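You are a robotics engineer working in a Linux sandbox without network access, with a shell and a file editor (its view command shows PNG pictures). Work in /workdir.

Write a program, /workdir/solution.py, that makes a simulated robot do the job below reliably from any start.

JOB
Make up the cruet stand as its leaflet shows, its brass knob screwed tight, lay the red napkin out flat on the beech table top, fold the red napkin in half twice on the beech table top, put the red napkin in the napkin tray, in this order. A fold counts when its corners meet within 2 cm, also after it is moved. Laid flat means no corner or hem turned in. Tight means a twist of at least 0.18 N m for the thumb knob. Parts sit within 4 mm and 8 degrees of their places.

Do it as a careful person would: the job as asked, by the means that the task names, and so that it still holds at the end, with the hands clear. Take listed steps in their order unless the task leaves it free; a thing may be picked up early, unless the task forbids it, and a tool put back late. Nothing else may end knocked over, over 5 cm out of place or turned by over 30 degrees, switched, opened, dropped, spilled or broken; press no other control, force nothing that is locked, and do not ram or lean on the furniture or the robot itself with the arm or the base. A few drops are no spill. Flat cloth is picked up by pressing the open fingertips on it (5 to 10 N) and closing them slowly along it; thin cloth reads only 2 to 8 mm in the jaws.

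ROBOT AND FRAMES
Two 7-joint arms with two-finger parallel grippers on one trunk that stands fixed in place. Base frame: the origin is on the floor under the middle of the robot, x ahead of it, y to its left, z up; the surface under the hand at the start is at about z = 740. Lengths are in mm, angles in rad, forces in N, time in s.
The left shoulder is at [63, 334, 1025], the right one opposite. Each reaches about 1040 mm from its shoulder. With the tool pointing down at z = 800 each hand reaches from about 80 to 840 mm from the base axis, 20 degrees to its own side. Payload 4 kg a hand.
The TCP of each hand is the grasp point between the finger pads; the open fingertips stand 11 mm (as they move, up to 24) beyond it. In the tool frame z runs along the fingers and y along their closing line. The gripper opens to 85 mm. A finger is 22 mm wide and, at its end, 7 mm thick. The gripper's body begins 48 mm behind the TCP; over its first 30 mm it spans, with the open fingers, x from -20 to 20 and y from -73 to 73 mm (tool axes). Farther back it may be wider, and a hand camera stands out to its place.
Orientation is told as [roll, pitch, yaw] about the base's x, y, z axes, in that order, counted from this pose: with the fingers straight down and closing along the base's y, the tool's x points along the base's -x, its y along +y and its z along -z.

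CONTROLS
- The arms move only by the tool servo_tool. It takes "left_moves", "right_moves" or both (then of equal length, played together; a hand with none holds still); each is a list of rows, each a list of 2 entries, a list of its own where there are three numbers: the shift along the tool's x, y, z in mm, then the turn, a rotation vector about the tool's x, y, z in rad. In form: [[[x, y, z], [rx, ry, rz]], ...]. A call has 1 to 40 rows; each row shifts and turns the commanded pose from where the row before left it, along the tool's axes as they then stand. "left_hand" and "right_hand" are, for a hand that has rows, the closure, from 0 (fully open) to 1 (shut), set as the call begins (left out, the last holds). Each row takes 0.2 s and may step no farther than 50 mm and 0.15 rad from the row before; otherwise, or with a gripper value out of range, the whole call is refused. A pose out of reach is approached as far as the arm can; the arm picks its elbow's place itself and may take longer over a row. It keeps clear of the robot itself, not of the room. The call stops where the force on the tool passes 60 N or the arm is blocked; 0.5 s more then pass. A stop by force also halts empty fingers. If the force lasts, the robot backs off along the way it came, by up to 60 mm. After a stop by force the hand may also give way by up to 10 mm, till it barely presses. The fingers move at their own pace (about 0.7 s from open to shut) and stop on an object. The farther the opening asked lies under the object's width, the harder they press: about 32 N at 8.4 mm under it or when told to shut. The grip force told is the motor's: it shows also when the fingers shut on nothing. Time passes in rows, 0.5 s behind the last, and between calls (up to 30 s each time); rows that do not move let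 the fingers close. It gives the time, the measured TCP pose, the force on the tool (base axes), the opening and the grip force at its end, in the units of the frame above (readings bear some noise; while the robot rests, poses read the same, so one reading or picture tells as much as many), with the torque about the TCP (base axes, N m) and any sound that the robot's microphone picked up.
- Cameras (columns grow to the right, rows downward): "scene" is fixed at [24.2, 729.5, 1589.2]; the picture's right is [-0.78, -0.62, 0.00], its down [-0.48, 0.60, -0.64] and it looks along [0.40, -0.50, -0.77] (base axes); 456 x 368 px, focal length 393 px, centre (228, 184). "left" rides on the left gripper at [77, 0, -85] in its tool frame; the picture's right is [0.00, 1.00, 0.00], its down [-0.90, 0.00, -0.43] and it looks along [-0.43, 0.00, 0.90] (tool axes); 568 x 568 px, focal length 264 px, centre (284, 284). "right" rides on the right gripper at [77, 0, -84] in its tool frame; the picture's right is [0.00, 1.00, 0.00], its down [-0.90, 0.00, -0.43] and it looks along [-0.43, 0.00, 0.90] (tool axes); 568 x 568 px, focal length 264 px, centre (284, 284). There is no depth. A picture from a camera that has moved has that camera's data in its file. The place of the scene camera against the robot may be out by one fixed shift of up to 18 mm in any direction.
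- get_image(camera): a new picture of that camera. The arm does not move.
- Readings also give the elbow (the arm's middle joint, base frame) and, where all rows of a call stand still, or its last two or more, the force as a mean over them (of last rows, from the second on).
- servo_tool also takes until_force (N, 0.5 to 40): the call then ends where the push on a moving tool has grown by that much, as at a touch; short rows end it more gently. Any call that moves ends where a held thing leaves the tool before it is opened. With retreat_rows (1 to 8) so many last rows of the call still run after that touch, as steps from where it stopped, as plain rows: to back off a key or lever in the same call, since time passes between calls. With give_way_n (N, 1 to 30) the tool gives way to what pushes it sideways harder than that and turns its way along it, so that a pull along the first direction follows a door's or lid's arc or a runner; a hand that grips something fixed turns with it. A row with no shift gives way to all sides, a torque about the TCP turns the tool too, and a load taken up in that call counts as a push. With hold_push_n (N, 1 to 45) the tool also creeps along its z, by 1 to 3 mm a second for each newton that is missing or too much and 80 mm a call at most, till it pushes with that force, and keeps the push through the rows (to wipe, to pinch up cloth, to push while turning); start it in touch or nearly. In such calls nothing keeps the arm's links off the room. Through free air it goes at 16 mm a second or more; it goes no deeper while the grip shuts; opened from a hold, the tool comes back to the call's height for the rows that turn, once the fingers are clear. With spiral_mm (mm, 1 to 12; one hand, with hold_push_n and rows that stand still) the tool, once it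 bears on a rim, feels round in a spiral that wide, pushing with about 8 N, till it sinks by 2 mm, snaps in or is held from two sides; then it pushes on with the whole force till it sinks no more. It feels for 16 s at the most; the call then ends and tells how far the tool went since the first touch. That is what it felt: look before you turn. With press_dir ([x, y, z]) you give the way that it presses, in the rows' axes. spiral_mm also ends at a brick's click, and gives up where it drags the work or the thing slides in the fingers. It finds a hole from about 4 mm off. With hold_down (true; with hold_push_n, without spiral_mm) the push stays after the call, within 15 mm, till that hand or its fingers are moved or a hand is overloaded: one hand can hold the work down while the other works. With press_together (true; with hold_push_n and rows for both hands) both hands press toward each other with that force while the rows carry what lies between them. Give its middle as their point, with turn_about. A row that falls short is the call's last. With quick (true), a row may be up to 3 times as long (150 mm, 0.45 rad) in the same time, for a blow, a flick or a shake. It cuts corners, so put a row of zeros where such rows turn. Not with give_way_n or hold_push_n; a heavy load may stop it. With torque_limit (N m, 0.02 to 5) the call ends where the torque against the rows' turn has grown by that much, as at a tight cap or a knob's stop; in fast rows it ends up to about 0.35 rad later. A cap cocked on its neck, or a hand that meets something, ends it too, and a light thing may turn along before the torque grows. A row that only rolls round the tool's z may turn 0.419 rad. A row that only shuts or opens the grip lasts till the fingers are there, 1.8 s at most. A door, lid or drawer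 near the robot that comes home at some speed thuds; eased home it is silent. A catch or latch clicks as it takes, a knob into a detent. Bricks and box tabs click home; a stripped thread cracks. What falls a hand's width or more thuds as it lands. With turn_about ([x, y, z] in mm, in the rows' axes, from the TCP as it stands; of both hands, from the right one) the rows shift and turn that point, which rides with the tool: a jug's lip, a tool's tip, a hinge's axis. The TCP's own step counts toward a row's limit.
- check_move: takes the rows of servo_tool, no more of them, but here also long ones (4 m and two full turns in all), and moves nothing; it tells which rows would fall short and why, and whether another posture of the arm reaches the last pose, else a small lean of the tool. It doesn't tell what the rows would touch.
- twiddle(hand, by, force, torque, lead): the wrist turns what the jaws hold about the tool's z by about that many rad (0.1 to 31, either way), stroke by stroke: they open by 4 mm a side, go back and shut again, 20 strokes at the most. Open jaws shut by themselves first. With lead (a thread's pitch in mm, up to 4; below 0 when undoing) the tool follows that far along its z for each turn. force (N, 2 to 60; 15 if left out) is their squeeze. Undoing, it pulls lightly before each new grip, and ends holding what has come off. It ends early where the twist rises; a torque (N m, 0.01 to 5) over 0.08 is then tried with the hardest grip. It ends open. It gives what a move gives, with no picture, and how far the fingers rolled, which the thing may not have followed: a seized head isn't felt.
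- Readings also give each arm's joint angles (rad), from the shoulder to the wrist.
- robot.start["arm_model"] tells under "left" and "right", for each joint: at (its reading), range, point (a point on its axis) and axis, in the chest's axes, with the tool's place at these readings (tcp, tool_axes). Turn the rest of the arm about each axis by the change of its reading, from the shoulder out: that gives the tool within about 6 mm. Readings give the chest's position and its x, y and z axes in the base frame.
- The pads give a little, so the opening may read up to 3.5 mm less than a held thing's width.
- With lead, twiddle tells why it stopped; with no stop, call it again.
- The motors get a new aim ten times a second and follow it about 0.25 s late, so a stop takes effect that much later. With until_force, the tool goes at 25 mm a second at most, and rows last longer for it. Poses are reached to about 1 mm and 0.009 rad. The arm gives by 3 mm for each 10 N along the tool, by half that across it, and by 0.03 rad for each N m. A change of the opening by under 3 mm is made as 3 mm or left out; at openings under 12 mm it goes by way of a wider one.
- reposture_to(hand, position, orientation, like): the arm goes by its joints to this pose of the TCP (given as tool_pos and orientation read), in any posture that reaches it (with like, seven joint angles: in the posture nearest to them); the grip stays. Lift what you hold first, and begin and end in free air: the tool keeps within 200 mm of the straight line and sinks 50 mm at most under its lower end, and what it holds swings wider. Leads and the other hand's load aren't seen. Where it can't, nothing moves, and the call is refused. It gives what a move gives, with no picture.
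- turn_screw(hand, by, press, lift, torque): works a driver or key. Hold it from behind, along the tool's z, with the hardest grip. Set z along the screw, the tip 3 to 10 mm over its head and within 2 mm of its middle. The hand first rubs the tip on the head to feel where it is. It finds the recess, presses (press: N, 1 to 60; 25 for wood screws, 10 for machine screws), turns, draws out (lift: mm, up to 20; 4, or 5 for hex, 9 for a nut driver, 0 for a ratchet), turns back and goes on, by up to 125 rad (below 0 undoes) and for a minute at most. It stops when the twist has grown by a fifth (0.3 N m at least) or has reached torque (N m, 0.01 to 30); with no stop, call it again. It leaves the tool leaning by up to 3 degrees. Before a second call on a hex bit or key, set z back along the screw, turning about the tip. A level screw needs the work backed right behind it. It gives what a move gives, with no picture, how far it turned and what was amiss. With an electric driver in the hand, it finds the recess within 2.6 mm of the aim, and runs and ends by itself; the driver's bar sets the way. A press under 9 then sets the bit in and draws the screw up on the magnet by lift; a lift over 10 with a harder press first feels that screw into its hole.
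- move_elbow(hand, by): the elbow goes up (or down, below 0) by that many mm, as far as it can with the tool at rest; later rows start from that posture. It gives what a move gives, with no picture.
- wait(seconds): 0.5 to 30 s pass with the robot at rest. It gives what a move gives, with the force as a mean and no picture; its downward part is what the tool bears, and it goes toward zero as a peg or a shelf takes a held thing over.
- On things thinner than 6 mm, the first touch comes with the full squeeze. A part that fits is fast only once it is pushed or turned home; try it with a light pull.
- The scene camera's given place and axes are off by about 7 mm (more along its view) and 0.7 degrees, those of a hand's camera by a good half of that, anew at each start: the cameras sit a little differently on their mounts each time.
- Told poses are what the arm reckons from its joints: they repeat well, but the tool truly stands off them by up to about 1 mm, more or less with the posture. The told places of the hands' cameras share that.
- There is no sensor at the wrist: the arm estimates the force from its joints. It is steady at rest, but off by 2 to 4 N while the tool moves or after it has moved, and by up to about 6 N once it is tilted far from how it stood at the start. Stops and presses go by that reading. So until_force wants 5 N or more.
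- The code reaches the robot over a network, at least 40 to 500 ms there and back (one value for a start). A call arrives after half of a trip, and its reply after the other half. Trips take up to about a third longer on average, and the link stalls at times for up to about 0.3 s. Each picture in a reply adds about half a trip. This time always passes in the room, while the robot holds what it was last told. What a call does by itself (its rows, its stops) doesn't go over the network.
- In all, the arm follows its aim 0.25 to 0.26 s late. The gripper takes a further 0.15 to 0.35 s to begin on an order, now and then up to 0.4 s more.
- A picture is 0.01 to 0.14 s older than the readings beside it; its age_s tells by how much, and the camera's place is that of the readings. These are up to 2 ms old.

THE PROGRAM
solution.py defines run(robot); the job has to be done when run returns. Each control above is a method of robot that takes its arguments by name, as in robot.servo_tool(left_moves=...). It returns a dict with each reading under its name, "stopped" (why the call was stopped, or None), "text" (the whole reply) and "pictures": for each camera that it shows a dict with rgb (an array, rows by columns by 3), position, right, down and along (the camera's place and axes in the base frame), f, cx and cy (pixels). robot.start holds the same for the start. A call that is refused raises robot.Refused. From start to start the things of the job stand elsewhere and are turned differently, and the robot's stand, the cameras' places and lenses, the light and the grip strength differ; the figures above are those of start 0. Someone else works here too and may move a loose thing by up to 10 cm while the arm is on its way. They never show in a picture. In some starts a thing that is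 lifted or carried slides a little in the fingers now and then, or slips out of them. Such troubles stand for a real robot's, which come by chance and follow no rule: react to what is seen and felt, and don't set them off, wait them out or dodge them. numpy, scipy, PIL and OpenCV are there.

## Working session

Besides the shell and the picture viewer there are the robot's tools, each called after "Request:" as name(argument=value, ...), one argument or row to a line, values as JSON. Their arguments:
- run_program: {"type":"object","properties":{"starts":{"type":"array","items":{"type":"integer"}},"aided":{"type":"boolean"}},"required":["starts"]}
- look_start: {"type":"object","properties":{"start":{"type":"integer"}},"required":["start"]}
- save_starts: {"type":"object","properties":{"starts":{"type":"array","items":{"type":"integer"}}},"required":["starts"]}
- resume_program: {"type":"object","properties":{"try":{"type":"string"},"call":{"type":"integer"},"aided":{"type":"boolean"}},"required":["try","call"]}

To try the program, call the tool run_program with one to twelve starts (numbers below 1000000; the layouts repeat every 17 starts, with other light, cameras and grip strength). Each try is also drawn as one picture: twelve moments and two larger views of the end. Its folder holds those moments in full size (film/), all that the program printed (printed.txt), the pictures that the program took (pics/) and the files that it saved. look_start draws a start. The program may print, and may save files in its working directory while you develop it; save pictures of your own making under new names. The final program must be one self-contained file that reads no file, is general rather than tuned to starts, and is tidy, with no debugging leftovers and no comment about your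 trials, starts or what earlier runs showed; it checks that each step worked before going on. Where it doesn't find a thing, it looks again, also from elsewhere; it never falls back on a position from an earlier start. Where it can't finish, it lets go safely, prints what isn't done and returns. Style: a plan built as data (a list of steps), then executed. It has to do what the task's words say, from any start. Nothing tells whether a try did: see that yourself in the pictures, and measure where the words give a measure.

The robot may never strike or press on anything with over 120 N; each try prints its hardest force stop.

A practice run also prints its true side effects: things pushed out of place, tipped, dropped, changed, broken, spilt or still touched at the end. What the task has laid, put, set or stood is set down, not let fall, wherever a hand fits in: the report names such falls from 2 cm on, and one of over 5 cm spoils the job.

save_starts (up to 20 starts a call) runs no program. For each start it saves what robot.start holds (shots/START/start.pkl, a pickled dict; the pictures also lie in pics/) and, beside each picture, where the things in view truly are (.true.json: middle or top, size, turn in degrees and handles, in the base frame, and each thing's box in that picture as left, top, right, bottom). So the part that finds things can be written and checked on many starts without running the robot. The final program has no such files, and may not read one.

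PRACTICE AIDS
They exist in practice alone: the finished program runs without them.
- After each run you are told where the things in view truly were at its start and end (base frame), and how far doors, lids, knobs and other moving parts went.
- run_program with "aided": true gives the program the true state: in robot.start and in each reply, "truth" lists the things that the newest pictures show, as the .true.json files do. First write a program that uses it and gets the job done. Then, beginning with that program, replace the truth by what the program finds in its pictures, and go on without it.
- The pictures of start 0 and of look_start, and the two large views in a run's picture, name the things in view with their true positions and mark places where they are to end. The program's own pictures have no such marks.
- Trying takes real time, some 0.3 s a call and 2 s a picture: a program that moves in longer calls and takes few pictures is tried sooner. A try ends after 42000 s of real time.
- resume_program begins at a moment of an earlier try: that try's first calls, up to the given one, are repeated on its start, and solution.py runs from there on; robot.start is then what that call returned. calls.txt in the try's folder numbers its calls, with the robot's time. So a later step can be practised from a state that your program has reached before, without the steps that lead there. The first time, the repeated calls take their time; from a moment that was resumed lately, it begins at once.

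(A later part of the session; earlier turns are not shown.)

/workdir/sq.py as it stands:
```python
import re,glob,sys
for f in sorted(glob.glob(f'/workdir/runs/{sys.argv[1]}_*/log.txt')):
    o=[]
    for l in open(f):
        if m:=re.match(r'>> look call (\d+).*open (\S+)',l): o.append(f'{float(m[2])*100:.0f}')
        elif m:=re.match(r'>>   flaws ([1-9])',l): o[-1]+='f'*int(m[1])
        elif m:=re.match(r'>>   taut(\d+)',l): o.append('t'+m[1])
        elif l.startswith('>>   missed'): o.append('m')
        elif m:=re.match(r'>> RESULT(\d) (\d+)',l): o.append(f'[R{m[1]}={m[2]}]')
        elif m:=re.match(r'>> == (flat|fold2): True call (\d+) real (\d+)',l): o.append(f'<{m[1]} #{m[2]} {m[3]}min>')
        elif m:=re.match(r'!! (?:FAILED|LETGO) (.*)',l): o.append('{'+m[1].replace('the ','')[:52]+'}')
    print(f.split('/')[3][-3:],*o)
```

Request:
run_program(
  starts=[153,155,156,157,158,160,161,162,163,164,165,166],
  aided=true,
)

```text
start 153: the program ran to its end; ended at 1702 s after 830 calls; force stops 0; side effects: tt napkin is still touched; picture: runs/182_start153/film.png
truly, at the start (base frame, mm): cruet stand middle [625.0, 358.0, 803.0], turned -108.0 degrees; handle post middle [487.0, 543.0, 796.0], turned -90.0 degrees; salt shaker middle [344.0, 370.0, 778.0], turned -42.0 degrees; pepper shaker middle [376.0, 288.0, 778.0], turned 62.0 degrees; sesame oil cruet middle [481.0, 378.0, 784.0], turned -110.0 degrees; rice vinegar cruet middle [376.0, 443.0, 784.0], turned -11.0 degrees; thumb knob middle [441.0, 585.0, 751.0], turned -153.0 degrees; red napkin middle [765.0, -213.0, 770.0], its own corners [[749.0, -84.0, 759.0], [663.0, -251.0, 756.0], [801.0, -341.0, 757.0], [862.0, -172.0, 757.0]], 32% lying open; beech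 table top top [648.0, 100.0, 740.0], turned -90.0 degrees; napkin tray top [458.0, -220.0, 745.0], turned -90.0 degrees; napkin tray middle [458.0, -220.0, 754.0], turned -90.0 degrees; peg board middle [457.0, 543.0, 755.0], turned -90.0 degrees; linen basket middle [764.0, -214.0, 758.0], turned -111.0 degrees
truly, at the end (base frame, mm): cruet stand middle [633.0, 496.0, 803.0], turned -109.0 degrees; handle post middle [633.0, 496.0, 810.0], turned -38.0 degrees; salt shaker middle [608.0, 546.0, 790.0], turned -102.0 degrees; pepper shaker middle [583.0, 471.0, 790.0], turned 85.0 degrees; sesame oil cruet middle [683.0, 520.0, 796.0], turned 100.0 degrees; rice vinegar cruet middle [657.0, 446.0, 796.0], turned 116.0 degrees; thumb knob middle [633.0, 496.0, 865.0], turned -167.0 degrees; red napkin middle [450.0, 147.0, 751.0], its own corners [[621.0, 19.0, 741.0], [555.0, 306.0, 741.0], [382.0, 234.0, 762.0], [356.0, 10.0, 741.0]], 72% lying open; beech table top top [648.0, 100.0, 740.0], turned -90.0 degrees; napkin tray middle [458.0, -220.0, 754.0], turned -90.0 degrees; peg board middle [460.0, 543.0, 755.0], turned -90.0 degrees
All steps are done.

start 155: the program ran to its end; ended at 1615 s after 789 calls; force stops 0; side effects: tt napkin is still touched; picture: runs/182_start155/film.png
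truly, at the start (base frame, mm): cruet stand middle [568.0, 281.0, 803.0], turned -31.0 degrees; handle post middle [463.0, 506.0, 796.0], turned -82.0 degrees; salt shaker middle [351.0, 174.0, 778.0], turned -4.0 degrees; pepper shaker middle [368.0, 572.0, 778.0], turned -167.0 degrees; sesame oil cruet middle [409.0, 251.0, 784.0], turned 179.0 degrees; rice vinegar cruet middle [576.0, 489.0, 784.0], turned 133.0 degrees; thumb knob middle [425.0, 579.0, 751.0], turned -160.0 degrees; red napkin middle [774.0, -151.0, 770.0], its own corners [[703.0, -42.0, 759.0], [700.0, -229.0, 756.0], [863.0, -250.0, 757.0], [843.0, -71.0, 757.0]], 32% lying open; beech table top top [648.0, 100.0, 740.0], turned -90.0 degrees; napkin tray top [458.0, -220.0, 745.0], turned -90.0 degrees; napkin tray middle [458.0, -220.0, 754.0], turned -90.0 degrees; linen basket middle [773.0, -152.0, 758.0], turned -85.0 degrees; peg board middle [434.0, 502.0, 755.0], turned -82.0 degrees
truly, at the end (base frame, mm): cruet stand middle [600.0, 499.0, 803.0], turned -30.0 degrees; handle post middle [600.0, 499.0, 810.0], turned -82.0 degrees; salt shaker middle [547.0, 485.0, 790.0], turned 4.0 degrees; pepper shaker middle [614.0, 445.0, 790.0], turned -63.0 degrees; sesame oil cruet middle [586.0, 553.0, 796.0], turned 97.0 degrees; rice vinegar cruet middle [654.0, 513.0, 796.0], turned -32.0 degrees; thumb knob middle [600.0, 499.0, 865.0], turned -177.0 degrees; red napkin middle [450.0, 254.0, 749.0], its own corners [[366.0, 387.0, 742.0], [506.0, 265.0, 741.0], [577.0, 93.0, 749.0], [420.0, 285.0, 741.0]], 31% lying open; beech table top top [648.0, 100.0, 740.0], turned -90.0 degrees; napkin tray top [458.0, -220.0, 745.0], turned -90.0 degrees; peg board middle [433.0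, 502.0, 755.0], turned -82.0 degrees; leaflet middle [861.0, 324.0, 873.0], turned -87.0 degrees
All steps are done.
Trouble with 'stow': the fingers did not take all layers
Trouble with 'flat': the napkin is not in the right hand

start 156: the program ran to its end; ended at 1769 s after 834 calls; force stops 0; side effects: tt napkin is still touched; picture: runs/182_start156/film.png
truly, at the start (base frame, mm): cruet stand middle [580.0, 233.0, 803.0], turned 65.0 degrees; handle post middle [446.0, 401.0, 796.0], turned -91.0 degrees; salt shaker middle [618.0, 411.0, 778.0], turned 162.0 degrees; pepper shaker middle [351.0, 205.0, 778.0], turned 147.0 degrees; sesame oil cruet middle [357.0, 575.0, 784.0], turned 18.0 degrees; rice vinegar cruet middle [540.0, 532.0, 784.0], turned 27.0 degrees; thumb knob middle [414.0, 284.0, 751.0], turned 123.0 degrees; red napkin middle [733.0, -199.0, 770.0], its own corners [[739.0, -69.0, 759.0], [627.0, -219.0, 756.0], [747.0, -331.0, 757.0], [835.0, -175.0, 757.0]], 32% lying open; beech table top top [598.0, 100.0, 740.0], turned -90.0 degrees; napkin tray top [408.0, -220.0, 745.0], turned -90.0 degrees; peg board middle [416.0, 402.0, 755.0], turned -91.0 degrees; napkin tray middle [408.0, -220.0, 754.0], turned -90.0 degrees; leaflet middle [807.0, 312.0, 873.0], turned -86.0 degrees; linen basket middle [732.0, -199.0, 758.0], turned -121.0 degrees
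truly, at the end (base frame, mm): cruet stand middle [601.0, 395.0, 803.0], turned 37.0 degrees; handle post middle [601.0, 395.0, 810.0], turned -124.0 degrees; salt shaker middle [593.0, 339.0, 790.0], turned -108.0 degrees; pepper shaker middle [655.0, 387.0, 790.0], turned -48.0 degrees; sesame oil cruet middle [546.0, 402.0, 796.0], turned -1.0 degrees; rice vinegar cruet middle [609.0, 449.0, 796.0], turned -70.0 degrees; thumb knob middle [601.0, 395.0, 865.0], turned 62.0 degrees; red napkin middle [361.0, 102.0, 744.0], its own corners [[280.0, 230.0, 741.0], [304.0, 233.0, 742.0], [290.0, -20.0, 755.0], [296.0, -19.0, 740.0]], 46% lying open; beech table top top [598.0, 100.0, 740.0], turned -90.0 degrees; peg board middle [416.0, 401.0, 755.0], turned -91.0 degrees; napkin tray middle [408.0, -220.0, 754.0], turned -90.0 degrees
All steps are done.
Trouble with 'flat': the napkin is not in the right hand

start 157: the program ran to its end; ended at 1695 s after 938 calls; force stops 0; side effects: tt napkin is still touched; picture: runs/182_start157/film.png
truly, at the start (base frame, mm): cruet stand middle [565.0, 253.0, 803.0], turned -69.0 degrees; handle post middle [419.0, 491.0, 796.0], turned -93.0 degrees; salt shaker middle [400.0, 207.0, 778.0], turned 45.0 degrees; pepper shaker middle [279.0, 488.0, 778.0], turned 118.0 degrees; sesame oil cruet middle [468.0, 397.0, 784.0], turned -160.0 degrees; rice vinegar cruet middle [373.0, 306.0, 784.0], turned 91.0 degrees; thumb knob middle [346.0, 537.0, 756.0], turned 165.0 degrees; red napkin middle [661.0, -243.0, 770.0], its own corners [[610.0, -124.0, 759.0], [573.0, -307.0, 756.0], [730.0, -357.0, 757.0], [742.0, -178.0, 757.0]], 32% lying open; beech table top top [598.0, 50.0,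 740.0], turned -90.0 degrees; napkin tray top [408.0, -270.0, 745.0], turned -90.0 degrees; napkin tray middle [408.0, -270.0, 754.0], turned -90.0 degrees; linen basket middle [659.0, -244.0, 758.0], turned -95.0 degrees; peg board middle [389.0, 492.0, 755.0], turned -93.0 degrees; leaflet middle [800.0, 292.0, 873.0], turned -86.0 degrees
truly, at the end (base frame, mm): cruet stand middle [568.0, 445.0, 803.0], turned -70.0 degrees; handle post middle [568.0, 446.0, 810.0], turned -99.0 degrees; salt shaker middle [517.0, 469.0, 790.0], turned 30.0 degrees; pepper shaker middle [544.0, 396.0, 790.0], turned -159.0 degrees; sesame oil cruet middle [591.0, 496.0, 796.0], turned 87.0 degrees; rice vinegar cruet middle [618.0, 422.0, 796.0], turned -120.0 degrees; thumb knob middle [568.0, 445.0, 865.0], turned 136.0 degrees; red napkin middle [242.0, 81.0, 836.0], its own corners [[200.0, 208.0, 939.0], [204.0, -25.0, 938.0], [251.0, -68.0, 688.0], [243.0, 236.0, 692.0]], 16% lying open; beech table top top [598.0, 50.0, 740.0], turned -90.0 degrees; napkin tray top [408.0, -270.0, 745.0], turned -90.0 degrees; napkin tray middle [408.0, -270.0, 754.0], turned -90.0 degrees; peg board middle [389.0, 492.0, 755.0], turned -93.0 degrees
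All steps are done.
Trouble with 'fold2': the left hand cannot reach [277.  45. 804.]
Trouble while letting go: the left hand cannot reach [272.  86. 784.]
Trouble with 'check1': stopped in row 3 (left hand): the arm was blocked; the commanded pose is now the measured one
Trouble with 'fold2': the left hand cannot reach [277.  39. 804.]
Trouble while letting go: the left hand cannot reach [271.  87. 784.]
Trouble with 'check1': stopped in row 3 (left hand): the arm was blocked; the commanded pose is now the measured one

start 158: the program ran to its end; ended at 1740 s after 833 calls; force stops 0; side effects: none; picture: runs/182_start158/film.png
truly, at the start (base frame, mm): cruet stand middle [660.0, 368.0, 803.0], turned 120.0 degrees; handle post middle [409.0, 408.0, 796.0], turned -94.0 degrees; salt shaker middle [703.0, 171.0, 778.0], turned -126.0 degrees; pepper shaker middle [574.0, 91.0, 778.0], turned 171.0 degrees; sesame oil cruet middle [377.0, 173.0, 784.0], turned -54.0 degrees; rice vinegar cruet middle [369.0, 282.0, 784.0], turned -117.0 degrees; thumb knob middle [306.0, 410.0, 751.0], turned -31.0 degrees; red napkin middle [753.0, -267.0, 770.0], its own corners [[737.0, -138.0, 759.0], [651.0, -304.0, 756.0], [788.0, -395.0, 757.0], [850.0, -227.0, 757.0]], 32% lying open; beech table top top [648.0, 0.0, 740.0], turned -90.0 degrees; napkin tray top [458.0, -320.0, 745.0], turned -90.0 degrees; peg board middle [379.0, 410.0, 755.0], turned -94.0 degrees; napkin tray middle [458.0, -320.0, 754.0], turned -90.0 degrees
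truly, at the end (base frame, mm): cruet stand middle [661.0, 396.0, 803.0], turned 120.0 degrees; handle post middle [660.0, 396.0, 810.0], turned -84.0 degrees; salt shaker middle [715.0, 382.0, 790.0], turned 39.0 degrees; pepper shaker middle [676.0, 449.0, 790.0], turned 66.0 degrees; sesame oil cruet middle [646.0, 342.0, 796.0], turned 14.0 degrees; rice vinegar cruet middle [608.0, 409.0, 796.0], turned -109.0 degrees; thumb knob middle [661.0, 396.0, 865.0], turned -47.0 degrees; red napkin middle [438.0, 104.0, 743.0], its own corners [[476.0, 298.0, 749.0], [344.0, 241.0, 741.0], [350.0, -76.0, 742.0], [317.0, 45.0, 748.0]], 58% lying open; beech table top top [648.0, 0.0, 740.0], turned -90.0 degrees; napkin tray middle [458.0, -320.0, 754.0], turned -90.0 degrees; peg board middle [379.0, 410.0, 755.0], turned -94.0 degrees
All steps are done.
Trouble with 'flat': the left hand cannot reach [ 683.  201. 1054.]
Trouble with 'flat': the left hand cannot reach [ 683.  210. 1054.]
Trouble with 'flat': the left hand cannot reach [ 683.  201. 1054.]
Trouble with 'flat': the left hand cannot reach [ 682.  185. 1054.]
Trouble with 'check1': the corners of the napkin do not meet

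start 160: the program ran to its end; ended at 1530 s after 737 calls; force stops 0; side effects: tt napkin is still touched; picture: runs/182_start160/film.png
truly, at the start (base frame, mm): cruet stand middle [691.0, 426.0, 803.0], turned -15.0 degrees; handle post middle [480.0, 469.0, 796.0], turned -109.0 degrees; salt shaker middle [400.0, 250.0, 778.0], turned -143.0 degrees; pepper shaker middle [570.0, 485.0, 778.0], turned -13.0 degrees; sesame oil cruet middle [482.0, 147.0, 784.0], turned 74.0 degrees; rice vinegar cruet middle [404.0, 376.0, 784.0], turned 89.0 degrees; thumb knob middle [642.0, 244.0, 751.0], turned -66.0 degrees; red napkin middle [789.0, -300.0, 770.0], its own corners [[721.0, -189.0, 759.0], [712.0, -376.0, 756.0], [874.0, -402.0, 757.0], [860.0, -223.0, 757.0]], 32% lying open; beech table top top [698.0, 50.0, 740.0], turned -90.0 degrees; napkin tray top [508.0, -270.0, 745.0], turned -90.0 degrees; napkin tray middle [508.0, -270.0, 754.0], turned -90.0 degrees; peg board middle [451.0, 479.0, 755.0], turned -109.0 degrees; linen basket middle [788.0, -301.0, 758.0], turned -87.0 degrees
truly, at the end (base frame, mm): cruet stand middle [691.0, 426.0, 803.0], turned -15.0 degrees; handle post middle [691.0, 426.0, 810.0], turned -109.0 degrees; salt shaker middle [644.0, 399.0, 790.0], turned -121.0 degrees; pepper shaker middle [720.0, 378.0, 790.0], turned 107.0 degrees; sesame oil cruet middle [664.0, 474.0, 796.0], turned 14.0 degrees; rice vinegar cruet middle [739.0, 453.0, 796.0], turned -52.0 degrees; thumb knob middle [691.0, 426.0, 865.0], turned -57.0 degrees; red napkin middle [557.0, 66.0, 958.0], its own corners [[545.0, -91.0, 796.0], [560.0, 218.0, 811.0], [521.0, 183.0, 1059.0], [522.0, -56.0, 1057.0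]], 18% lying open; beech table top top [698.0, 50.0, 740.0], turned -90.0 degrees; napkin tray top [508.0, -270.0, 745.0], turned -90.0 degrees; napkin tray middle [508.0, -270.0, 754.0], turned -90.0 degrees
All steps are done.

start 161: the program ran to its end; ended at 1793 s after 909 calls; force stops 0; side effects: tt napkin is still touched; picture: runs/182_start161/film.png
truly, at the start (base frame, mm): cruet stand middle [722.0, 333.0, 803.0], turned 86.0 degrees; handle post middle [576.0, 414.0, 796.0], turned -94.0 degrees; salt shaker middle [560.0, 324.0, 778.0], turned 139.0 degrees; pepper shaker middle [465.0, 137.0, 778.0], turned -166.0 degrees; sesame oil cruet middle [462.0, 338.0, 784.0], turned 166.0 degrees; rice vinegar cruet middle [605.0, 94.0, 784.0], turned 30.0 degrees; thumb knob middle [544.0, 172.0, 751.0], turned 118.0 degrees; red napkin middle [842.0, -280.0, 770.0], its own corners [[729.0, -217.0, 759.0], [812.0, -384.0, 756.0], [966.0, -328.0, 757.0], [867.0, -178.0, 757.0]], 32% lying open; beech table top top [748.0, 0.0, 740.0], turned -90.0 degrees; napkin tray top [558.0, -320.0, 745.0], turned -90.0 degrees; peg board middle [546.0, 416.0, 755.0], turned -94.0 degrees; napkin tray middle [558.0, -320.0, 754.0], turned -90.0 degrees
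truly, at the end (base frame, mm): cruet stand middle [722.0, 395.0, 803.0], turned 87.0 degrees; handle post middle [722.0, 396.0, 810.0], turned -88.0 degrees; salt shaker middle [759.0, 354.0, 790.0], turned -78.0 degrees; pepper shaker middle [763.0, 433.0, 790.0], turned -83.0 degrees; sesame oil cruet middle [681.0, 357.0, 796.0], turned -134.0 degrees; rice vinegar cruet middle [685.0, 436.0, 796.0], turned -22.0 degrees; thumb knob middle [722.0, 395.0, 865.0], turned 128.0 degrees; red napkin middle [559.0, 70.0, 958.0], its own corners [[570.0, 239.0, 809.0], [595.0, 180.0, 1058.0], [586.0, -67.0, 1036.0], [530.0, -50.0, 800.0]], 16% lying open; beech table top top [748.0, 0.0, 740.0], turned -90.0 degrees; napkin tray top [558.0, -320.0, 745.0], turned -90.0 degrees; peg board middle [546.0, 416.0, 755.0], turned -94.0 degrees; napkin tray middle [558.0, -320.0, 754.0], turned -90.0 degrees
Trouble with 'put the pepper shaker in its well': the pepper shaker has turned in the fingers
All steps are done.

start 162: the program ran to its end; ended at 1977 s after 816 calls; force stops 0; side effects: tt napkin is still touched; picture: runs/182_start162/film.png
truly, at the start (base frame, mm): cruet stand middle [713.0, 286.0, 803.0], turned -107.0 degrees; handle post middle [474.0, 369.0, 796.0], turned -90.0 degrees; salt shaker middle [661.0, 56.0, 778.0], turned -145.0 degrees; pepper shaker middle [393.0, 155.0, 778.0], turned 102.0 degrees; sesame oil cruet middle [511.0, 15.0, 784.0], turned -92.0 degrees; rice vinegar cruet middle [544.0, 281.0, 784.0], turned -110.0 degrees; thumb knob middle [389.0, 411.0, 756.0], turned -48.0 degrees; red napkin middle [860.0, -357.0, 770.0], its own corners [[746.0, -296.0, 759.0], [832.0, -462.0, 756.0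], [985.0, -403.0, 757.0], [883.0, -255.0, 757.0]], 32% lying open; beech table top top [698.0, -50.0, 740.0], turned -90.0 degrees; napkin tray top [508.0, -370.0, 745.0], turned -90.0 degrees; napkin tray middle [508.0, -370.0, 754.0], turned -90.0 degrees; peg board middle [444.0, 369.0, 755.0], turned -90.0 degrees
truly, at the end (base frame, mm): cruet stand middle [712.0, 314.0, 803.0], turned -108.0 degrees; handle post middle [712.0, 315.0, 810.0], turned -98.0 degrees; salt shaker middle [686.0, 363.0, 790.0], turned 154.0 degrees; pepper shaker middle [662.0, 289.0, 790.0], turned 132.0 degrees; sesame oil cruet middle [761.0, 340.0, 796.0], turned 117.0 degrees; rice vinegar cruet middle [737.0, 265.0, 796.0], turned 10.0 degrees; thumb knob middle [712.0, 314.0, 865.0], turned -41.0 degrees; red napkin middle [342.0, 54.0, 945.0], its own corners [[348.0, 216.0, 795.0], [308.0, 176.0, 1051.0], [308.0, -73.0, 1048.0], [337.0, -92.0, 795.0]], 17% lying open; beech table top top [698.0, -50.0, 740.0], turned -90.0 degrees; napkin tray top [508.0, -370.0, 745.0], turned -90.0 degrees; peg board middle [444.0, 369.0, 755.0], turned -90.0 degrees
All steps are done.
Trouble with 'flat': the fingers do not get hold of the napkin

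start 163: the program ran to its end; ended at 1783 s after 845 calls; force stops 0; side effects: tt napkin is still touched; picture: runs/182_start163/film.png
truly, at the start (base frame, mm): cruet stand middle [633.0, 317.0, 803.0], turned -4.0 degrees; handle post middle [464.0, 329.0, 796.0], turned -92.0 degrees; salt shaker middle [339.0, 191.0, 778.0], turned -53.0 degrees; pepper shaker middle [556.0, 151.0, 778.0], turned -170.0 degrees; sesame oil cruet middle [529.0, 69.0, 784.0], turned -12.0 degrees; rice vinegar cruet middle [448.0, 1.0, 784.0], turned 9.0 degrees; thumb knob middle [353.0, 390.0, 751.0], turned -68.0 degrees; red napkin middle [722.0, -320.0, 770.0], its own corners [[682.0, -197.0, 759.0], [629.0, -377.0, 756.0], [782.0, -439.0, 757.0], [809.0, -262.0, 757.0]], 32% lying open; beech table top top [648.0, -50.0, 740.0], turned -90.0 degrees; napkin tray top [458.0, -370.0, 745.0], turned -90.0 degrees; peg board middle [434.0, 330.0, 755.0], turned -92.0 degrees; napkin tray middle [458.0, -370.0, 754.0], turned -90.0 degrees; leaflet middle [869.0, 173.0, 873.0], turned -87.0 degrees
truly, at the end (base frame, mm): cruet stand middle [632.0, 344.0, 803.0], turned 1.0 degrees; handle post middle [633.0, 344.0, 810.0], turned -80.0 degrees; salt shaker middle [594.0, 304.0, 790.0], turned -8.0 degrees; pepper shaker middle [672.0, 305.0, 790.0], turned -30.0 degrees; sesame oil cruet middle [592.0, 382.0, 796.0], turned -75.0 degrees; rice vinegar cruet middle [671.0, 382.0, 796.0], turned -128.0 degrees; red napkin middle [594.0, 44.0, 744.0], its own corners [[620.0, 210.0, 740.0], [548.0, 62.0, 743.0], [647.0, -173.0, 742.0], [460.0, 37.0, 743.0]], 55% lying open; beech table top top [648.0, -50.0, 740.0], turned -90.0 degrees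; napkin tray top [458.0, -370.0, 745.0], turned -90.0 degrees; peg board middle [433.0, 330.0, 755.0], turned -92.0 degrees; leaflet middle [869.0, 173.0, 873.0], turned -87.0 degrees; napkin tray middle [458.0, -370.0, 754.0], turned -90.0 degrees
All steps are done.
Trouble with 'flat': the left hand cannot reach [ 680.  139. 1087.]
Trouble with 'flat': the left hand cannot reach [ 679.  118. 1087.]
Trouble with 'flat': the fingers do not get hold of the napkin

start 164: the program ran to its end; ended at 245 s after 104 calls; force stops 0; side effects: none; picture: runs/182_start164/film.png
truly, at the start (base frame, mm): cruet stand middle [611.0, 259.0, 803.0], turned -75.0 degrees; handle post middle [358.0, 446.0, 796.0], turned -90.0 degrees; salt shaker middle [397.0, 312.0, 778.0], turned -30.0 degrees; pepper shaker middle [563.0, 85.0, 778.0], turned 154.0 degrees; sesame oil cruet middle [321.0, 279.0, 784.0], turned -99.0 degrees; rice vinegar cruet middle [333.0, 134.0, 784.0], turned 38.0 degrees; thumb knob middle [450.0, 394.0, 751.0], turned -83.0 degrees; red napkin middle [721.0, -228.0, 770.0], its own corners [[686.0, -103.0, 759.0], [625.0, -281.0, 756.0], [775.0, -350.0, 757.0], [810.0, -174.0, 757.0]], 32% lying open; beech table top top [598.0, 0.0, 740.0], turned -90.0 degrees; napkin tray top [408.0, -320.0, 745.0], turned -90.0 degrees; napkin tray middle [408.0, -320.0, 754.0], turned -90.0 degrees; linen basket middle [719.0, -229.0, 758.0], turned -102.0 degrees; peg board middle [328.0, 446.0, 755.0], turned -90.0 degrees; leaflet middle [827.0, 230.0, 873.0], turned -90.0 degrees
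truly, at the end (base frame, mm): cruet stand middle [611.0, 259.0, 803.0], turned -75.0 degrees; handle post middle [368.0, 344.0, 749.0], turned 179.0 degrees; salt shaker middle [397.0, 312.0, 778.0], turned -30.0 degrees; pepper shaker middle [563.0, 85.0, 778.0], turned 154.0 degrees; sesame oil cruet middle [321.0, 279.0, 784.0], turned -99.0 degrees; rice vinegar cruet middle [333.0, 134.0, 784.0], turned 38.0 degrees; thumb knob middle [450.0, 394.0, 751.0], turned -83.0 degrees; red napkin middle [721.0, -228.0, 770.0], its own corners [[686.0, -103.0, 759.0], [625.0, -281.0, 756.0], [775.0, -350.0, 757.0], [810.0, -174.0, 757.0]], 32% lying open; beech table top top [598.0, 0.0, 740.0], turned -90.0 degrees; napkin tray top [408.0, -320.0, 745.0], turned -90.0 degrees; peg board middle [328.0, 446.0, 755.0], turned -90.0 degrees; napkin tray middle [408.0, -320.0, 754.0], turned -90.0 degrees; splash collar middle [373.0, -615.0, 753.0], turned -90.0 degrees
Trouble with 'put the post over the rod': stopped in row 10 (left hand): the held thing left the tool; the commanded pose is now the measured one
Trouble with 'put the post over the rod': the handle post is not between the fingers
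Trouble with 'put the post over the rod': there is no room for the fingers around the handle post
Not done: put the post over the rod; start the knob on the thread; screw the knob down; bring the wells within reach; put the rice vinegar cruet in its well; put the sesame oil cruet in its well; put the pepper shaker in its well; put the salt shaker in its well; make room on the beech top; make sure the knob is tight; check the cruet stand; find the tray and the basket

start 165: the program ran to its end; ended at 1811 s after 788 calls; force stops 0; side effects: tt napkin is still touched; picture: runs/182_start165/film.png
truly, at the start (base frame, mm): cruet stand middle [590.0, 251.0, 803.0], turned -155.0 degrees; handle post middle [467.0, 420.0, 796.0], turned -74.0 degrees; salt shaker middle [394.0, 246.0, 778.0], turned 158.0 degrees; pepper shaker middle [336.0, 480.0, 778.0], turned 87.0 degrees; sesame oil cruet middle [319.0, 317.0, 784.0], turned 26.0 degrees; rice vinegar cruet middle [383.0, 64.0, 784.0], turned -24.0 degrees; thumb knob middle [335.0, 191.0, 751.0], turned 137.0 degrees; red napkin middle [719.0, -308.0, 770.0], its own corners [[713.0, -179.0, 759.0], [615.0, -338.0, 756.0], [746.0, -439.0, 757.0], [819.0, -275.0, 757.0]], 32% lying open; beech table top top [598.0, 0.0, 740.0], turned -90.0 degrees; napkin tray top [408.0, -320.0, 745.0], turned -90.0 degrees; napkin tray middle [408.0, -320.0, 754.0], turned -90.0 degrees; peg board middle [438.0, 412.0, 755.0], turned -74.0 degrees; linen basket middle [718.0, -309.0, 758.0], turned -115.0 degrees; leaflet middle [816.0, 255.0, 873.0], turned -95.0 degrees
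truly, at the end (base frame, mm): cruet stand middle [589.0, 355.0, 803.0], turned -155.0 degrees; handle post middle [589.0, 355.0, 810.0], turned -68.0 degrees; salt shaker middle [607.0, 407.0, 790.0], turned 38.0 degrees; pepper shaker middle [537.0, 373.0, 790.0], turned 73.0 degrees; rice vinegar cruet middle [571.0, 302.0, 796.0], turned 41.0 degrees; thumb knob middle [589.0, 355.0, 865.0], turned 121.0 degrees; red napkin middle [446.0, 38.0, 965.0], its own corners [[470.0, -115.0, 836.0], [485.0, -64.0, 1070.0], [494.0, 158.0, 1063.0], [430.0, 174.0, 813.0]], 22% lying open; beech table top top [598.0, 0.0, 740.0], turned -90.0 degrees; napkin tray top [408.0, -320.0, 745.0], turned -90.0 degrees; napkin tray middle [408.0, -320.0, 754.0], turned -90.0 degrees; leaflet middle [816.0, 255.0, 873.0], turned -95.0 degrees; peg board middle [438.0, 412.0, 755.0], turned -74.0 degrees
Trouble with 'put the sesame oil cruet in its well': the sesame oil cruet does not sit in its place
All steps are done.
Trouble with 'flat': the right hand cannot reach [ 610.  -90. 1104.]
Trouble while letting go: the right hand cannot reach [ 610.  -90. 1104.]

start 166: the program ran to its end; ended at 1456 s after 711 calls; force stops 0; side effects: tt napkin on the floor; picture: runs/182_start166/film.png
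truly, at the start (base frame, mm): cruet stand middle [671.0, 417.0, 803.0], turned 101.0 degrees; handle post middle [466.0, 494.0, 796.0], turned -102.0 degrees; salt shaker middle [585.0, 541.0, 778.0], turned -48.0 degrees; pepper shaker middle [565.0, 174.0, 778.0], turned 53.0 degrees; sesame oil cruet middle [415.0, 179.0, 784.0], turned 151.0 degrees; rice vinegar cruet middle [404.0, 423.0, 784.0], turned 0.0 degrees; thumb knob middle [404.0, 589.0, 751.0], turned 107.0 degrees; red napkin middle [766.0, -114.0, 770.0], its own corners [[735.0, 12.0, 759.0], [669.0, -163.0, 756.0], [816.0, -238.0, 757.0], [857.0, -63.0, 757.0]], 32% lying open; beech table top top [698.0, 100.0, 740.0], turned -90.0 degrees; napkin tray top [508.0, -220.0, 745.0], turned -90.0 degrees; napkin tray middle [508.0, -220.0, 754.0], turned -90.0 degrees; peg board middle [436.0, 500.0, 755.0], turned -102.0 degrees
truly, at the end (base frame, mm): cruet stand middle [672.0, 501.0, 803.0], turned 97.0 degrees; handle post middle [672.0, 501.0, 810.0], turned -97.0 degrees; salt shaker middle [715.0, 467.0, 790.0], turned 90.0 degrees; pepper shaker middle [706.0, 545.0, 790.0], turned -79.0 degrees; sesame oil cruet middle [637.0, 458.0, 796.0], turned -154.0 degrees; rice vinegar cruet middle [629.0, 536.0, 796.0], turned -35.0 degrees; thumb knob middle [672.0, 501.0, 865.0], turned 86.0 degrees; red napkin middle [353.0, 175.0, 14.0], its own corners [[316.0, 132.0, 2.0], [312.0, 2.0, 3.0], [400.0, 126.0, 6.0], [319.0, 339.0, 1.0]], 26% lying open; beech table top top [698.0, 100.0, 740.0], turned -90.0 degrees; peg board middle [436.0, 500.0, 755.0], turned -102.0 degrees
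All steps are done.
Trouble with 'fold2': the left hand cannot reach [383.  21. 834.]
Trouble while letting go: the left hand cannot reach [380.  36. 784.]
Trouble with 'check1': stopped in row 3 (left hand): the arm was blocked; the commanded pose is now the measured one
Trouble with 'flat': the napkin was not found
```

```bash
cd /workdir && cp -r src src_182 2>/dev/null; ls; python3 sq.py 182
```

```text
__pycache__
cal016.pkl
cm.sh
cr.sh
cz.py
ds
ds.py
ds2
ds2.py
dv.py
e1.py
e2.py
e3.py
ears.py
exp
f1.py
f2.py
f3.py
f4.py
f5.py
fin.py
fl.py
fm.sh
fs.py
g1.py
g2.py
g3.py
g4.py
g5.py
gl.sh
ho.py
k10.py
k78.py
k9.py
la.sh
lg.sh
lib0.py
lib1.py
lp.py
m.py
mk.sh
mm.sh
mont.py
pics
pk.py
pv.py
pw.py
rows.npy
rs.sh
runs
sh.sh
shots
solution.py
sq.py
src
src_158
src_169
src_176
src_179
src_180
src_182
start0
sub.py
tl.py
truth.py
v
var.txt
vars.txt
w1.py
153 32 36 t290 65 t229 97 <flat #412 22min> t229 [R1=18] <fold2 #531 29min> [R2=17] [R3=17] 27 28 38 t380 42 t376 42 t205 45 t211 79 t213
155 32 46 t340 71 t228 98 <flat #393 20min> t229 [R1=11] <fold2 #511 28min> [R2=19] {stow 553 fingers did not take all layers} 26 26 27 t170 35 t289 27 t313 30 {flat 756 napkin is not in right hand} 32
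156 32 m 71 m t344 57 {flat 382 napkin is not in right hand} 60 t182 76 t230 94f t231 96f m t232 79 t198 94ff m t231 97ff t231 83 t232 97 <flat #749 47min> t231 [R1=31] 51 m
157 32 46 t294 60 t230 98 <flat #404 20min> t231 [R1=6] {fold2 508 left hand cannot reach [277.  45. 804.]} {left hand cannot reach [272.  86. 784.]} {check1 512 stopped in row 3 (left hand): arm was blo} [R1=147] 27 29 t298 53 t230 98 <flat #631 33min> t230 [R1=14] {fold2 740 left hand cannot reach [277.  39. 804.]} {left hand cannot reach [271.  87. 784.]} {check1 744 stopped in row 3 (left hand): arm was blo} [R1=47] 23 m m 34 t378 50 t222 92f t228 97 <flat #918 51min> t229
158 32 45 t306 65 t231 {flat 365 left hand cannot reach [ 683.  201. 1054.]} 72 t225 81 t248 {flat 448 left hand cannot reach [ 683.  210. 1054.]} 85 t230 {flat 482 left hand cannot reach [ 683.  201. 1054.]} 72 t197 {flat 516 left hand cannot reach [ 682.  185. 1054.]} 69 t241 83 t230 93f t231 97f t230 81 t230 96f t230 98 <flat #773 48min> t231 {check1 823 corners of napkin do not meet} [R1=144]
160 32 36 t246 63 t257 66 m t322 48 t331 46 t299 47 t301 45 t327 48 m t215 56 t333 59 t230 98 <flat #718 50min>
161 {put pepper shaker in its well 190 pepper shaker has } 32 49 m m t286 56 m t199 89 t213 96f m t245 100 <flat #543 29min> t230 [R1=10] <fold2 #661 37min> [R2=17] [R3=26] 26 29 31 t183 44 t198 89 m t215 90
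162 32 44 m m m m {flat 381 fingers do not get hold of napkin} 43 t303 61 m t228 95 <flat #482 30min> t230 [R1=21] <fold2 #600 38min> [R2=18] [R3=18] 25 29 39 t232 89 t230 98 <flat #793 50min> t231
163 32 37 t305 63 t231 97f t224 {flat 476 left hand cannot reach [ 680.  139. 1087.]} 63 t181 {flat 510 left hand cannot reach [ 679.  118. 1087.]} 60 t377 44 t319 49 t335 42 t300 45 m m m m {flat 729 fingers do not get hold of napkin} 45 t276 53 t314 59
164 {put post over rod 31 stopped in row 10 (left hand): } {put post over rod 65 handle post is not between fing} {put post over rod 98 there is no room for fingers ar}
165 {put sesame oil cruet in its well 154 sesame oil crue} 32 44 t310 60 m t254 91 t229 95 <flat #445 28min> t230 [R1=8] <fold2 #561 37min> [R2=15] [R3=28] 24 30 {flat 677 right hand cannot reach [ 610.  -90. 1104.]} {right hand cannot reach [ 610.  -90. 1104.]} 23 43 m m t180 71 m
166 32 49 t311 66 t230 97 <flat #407 20min> t231 [R1=11] {fold2 525 left hand cannot reach [383.  21. 834.]} {left hand cannot reach [380.  36. 784.]} {check1 529 stopped in row 3 (left hand): arm was blo} [R1=25] 22 m 25 32 t218 28 t289 {flat 702 napkin was not found}
```

```bash
cd /workdir && timeout 300 python3 f5.py 182; wc -l src/*.py; cat mk.sh; cat fin.py; cat exp/loop.py
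```

```text
start | held-tips@clamp | seen goal-true, first goal-true | tips-bottom @land | held-bottom @land | final inner, outer - bottom | bottom moved | pair b, pair t | w
153  -6  12 |  -4   5 ,  -4   5 |   3  25 |  -2  19 |  -2   6  10 ,  14   5   8 |   0  -2 |  -4   6 ,  14   2 | 1.9 1.9
155  -4  20 |   1   0 ,   2   0 |   8  22 |   4  12 |  10  -8   0 ,  14  -0  12 |   0  -0 |   1   2 ,  10   2 | 2.0 9.0
161  -6  17 |  -7   4 ,  -7   4 |   1  24 |  -3  17 |   4  -2  10 ,  -3   3  13 |   1  -2 | -10   3 ,  -2  -1 | 2.0 1.7
162  -4  13 |  -3   5 ,  -3   5 |   7  24 |   6  16 |  -3  10  11 ,  14   3   7 |   0  -0 |  -2   1 ,  19  -4 | 2.0 9.9
165 -16  10 |  -4   2 ,  -4   3 |   3  23 | -10   9 | -14   4   4 ,   0   0   2 |   0   0 |  -2  -6 ,  13 -12 | 2.0 2.0
   260 src/a_core.py
   225 src/b_vision.py
   396 src/c_things.py
    74 src/d_place.py
   537 src/e_cruet.py
    70 src/f_boxes.py
   149 src/f_cloth.py
   291 src/g_hands.py
   435 src/h_napkin.py
    71 src/y_plan.py
    38 src/z_dev.py
  2546 total
#!/bin/bash
cd /workdir; (cat src/[a-y]_*.py src/z_dev.py; echo "S=${S:-0}"; cat "$@") > solution.py; python3 -m py_compile solution.py
"""final build: strip the development hooks"""
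import glob,re,ast
src=''.join(open(f).read() for f in sorted(glob.glob('/workdir/src/[a-y]_*.py')))
out=[l for l in src.split('\n') if not re.match(r'\s*(DEV|log)\(',l)]
s='\n'.join(out); assert 'DEV' not in s and '_n[' not in s and not re.search(r'(?<![.\w])log\(',s)
tree=ast.parse(s); open('/workdir/solution.py','w').write(s)
names=[n.name for n in ast.walk(tree) if isinstance(n,(ast.FunctionDef,ast.ClassDef))]+[t.id for n in tree.body if isinstance(n,ast.Assign) for x in n.targets for t in ast.walk(x) if isinstance(t,ast.Name)]
print('unused:',[n for n in names if len(re.findall(r'\b'+n+r'\b',s))<2 and n not in('run','__init__')])
for f in ast.walk(tree):
    if isinstance(f,ast.FunctionDef):
        st={n.id for n in ast.walk(f) if isinstance(n,ast.Name) and isinstance(n.ctx,ast.Store)}|{a.arg for a in f.args.args}; ld={n.id for n in ast.walk(f) if isinstance(n,ast.Name) and isinstance(n.ctx,ast.Load)}
        if st-ld-{'_','self'}: print('unused in',f.name,st-ld-{'_','self'})
import builtins
known=set(dir(builtins))|{n.id for n in ast.walk(tree) if isinstance(n,ast.Name) and isinstance(n.ctx,ast.Store)}|set(names)|{a.arg for a in ast.walk(tree) if isinstance(a,ast.arg)}|{a.asname or a.name for a in ast.walk(tree) if isinstance(a,ast.alias)}|{h.name for h in ast.walk(tree) if isinstance(h,ast.ExceptHandler)}
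print('undefined:',{n.id for n in ast.walk(tree) if isinstance(n,ast.Name)}-known,'lines',len(out),'widest',max(map(len,out)))
VERB[0]=2
DEVCAMS.update(clasped='r',landed='l',lifted='r'); _D=DEV
def DEV(o,tag,*a):
    if tag not in('c72','c38','c16','goal','pulled','drag','releasedright','releasedleft','over0.5','over0.06','over0.18','over0.33','over0.7','open'): _D(o,tag,*a)
T0=_time.time(); CAP=52*60
_lg=Body.call
def _capped(self,control,**a):
    if _time.time()-T0>CAP: log('!! TIME CAP'); raise SystemExit
    return _lg(self,control,**a)
Body.call=_capped
TRIES=3
def pairs(C):
    return min(max(np.linalg.norm(C[a]-C[b]),np.linalg.norm(C[c]-C[d])) for a,b,c,d in ((0,1,3,2),(0,3,1,2)))
def attempt(nk,name,f):
    def g():
        try: f()
        except (Failed,SystemExit): raise
        except Exception:
            import traceback; log('!! EXC',traceback.format_exc()); raise Failed('exception')
    ok=carry_out(Step(name,g,nk.let_go)); log(f'>> == {name}: {ok} call {_n[0]} real {(_time.time()-T0)/60:.0f} min'); return ok
def packet_views(nk,tag,h):
    s=SIDES[h]; cl=nk.cloth; a,l=cl.directions(); c=cl.corner(s*l,-a); TAG[0]=tag; R=down(np.pi); b=nk.body
    try:
        nk.place.park('left' if h=='right' else 'right')
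        for k,off in enumerate(([-10,0,0],[-10,s*110,0])):
            p=at(c+off,806); R=nk.hands.tipped({h:p},{h:down(np.pi)})[h]
            if not k: nk.place.travel(h,at(p,CLEAR),R,opening=85)
            b.go(h,*nk.hands.reaching(h,p,R,85)); nk.place.look(h)
        nk.hands.rise([h],110)
    except Failed as e: log('!! views',e)
    TAG[0]=''
def rounds(nk):
    b=nk.body
    while True:
        if not attempt(nk,'flat',nk.lay_flat):
            if corners(b)[:,2].max()<500: return
            continue
        if not attempt(nk,'fold1',nk.fold_once): continue
        for _ in range(2):
            attempt(nk,'check1',lambda:nk.check_shape(SIDE,HALF)); g=pairs(corners(b)); log('>> RESULT1',round(g))
            if not _: [packet_views(nk,'strip',h) for h in HANDS[::-1]]
            ok=g<=24 and spread(corners(b))>200 and attempt(nk,'fold2',nk.fold_twice)
            if ok or g>24: break
        if not ok: continue
        attempt(nk,'check2',lambda:nk.check_shape(HALF,HALF)); g=spread(corners(b)); log('>> RESULT2',g); packet_views(nk,'packet','right')
        if g>30: continue
        nk.place.park('left')
        if not attempt(nk,'stow',nk.stow): continue
        attempt(nk,'check3',lambda:(nk.check_tray(),packet_views(nk,'tray_top','right'))); log('>> RESULT3',spread(corners(b)))
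        nk.place.withdraw('right')
def run(robot):
    place=Workplace(robot); cruet=Cruet(place); nk=Napkin(place,cruet); plan=make_plan(cruet,nk)
    execute(plan[:[s.name for s in plan].index('lay the napkin out flat')]); log(f'>> == cruet done {len(cruet.fitted)} real {(_time.time()-T0)/60:.0f} min')
    if nk.spot is not None: rounds(nk)
```

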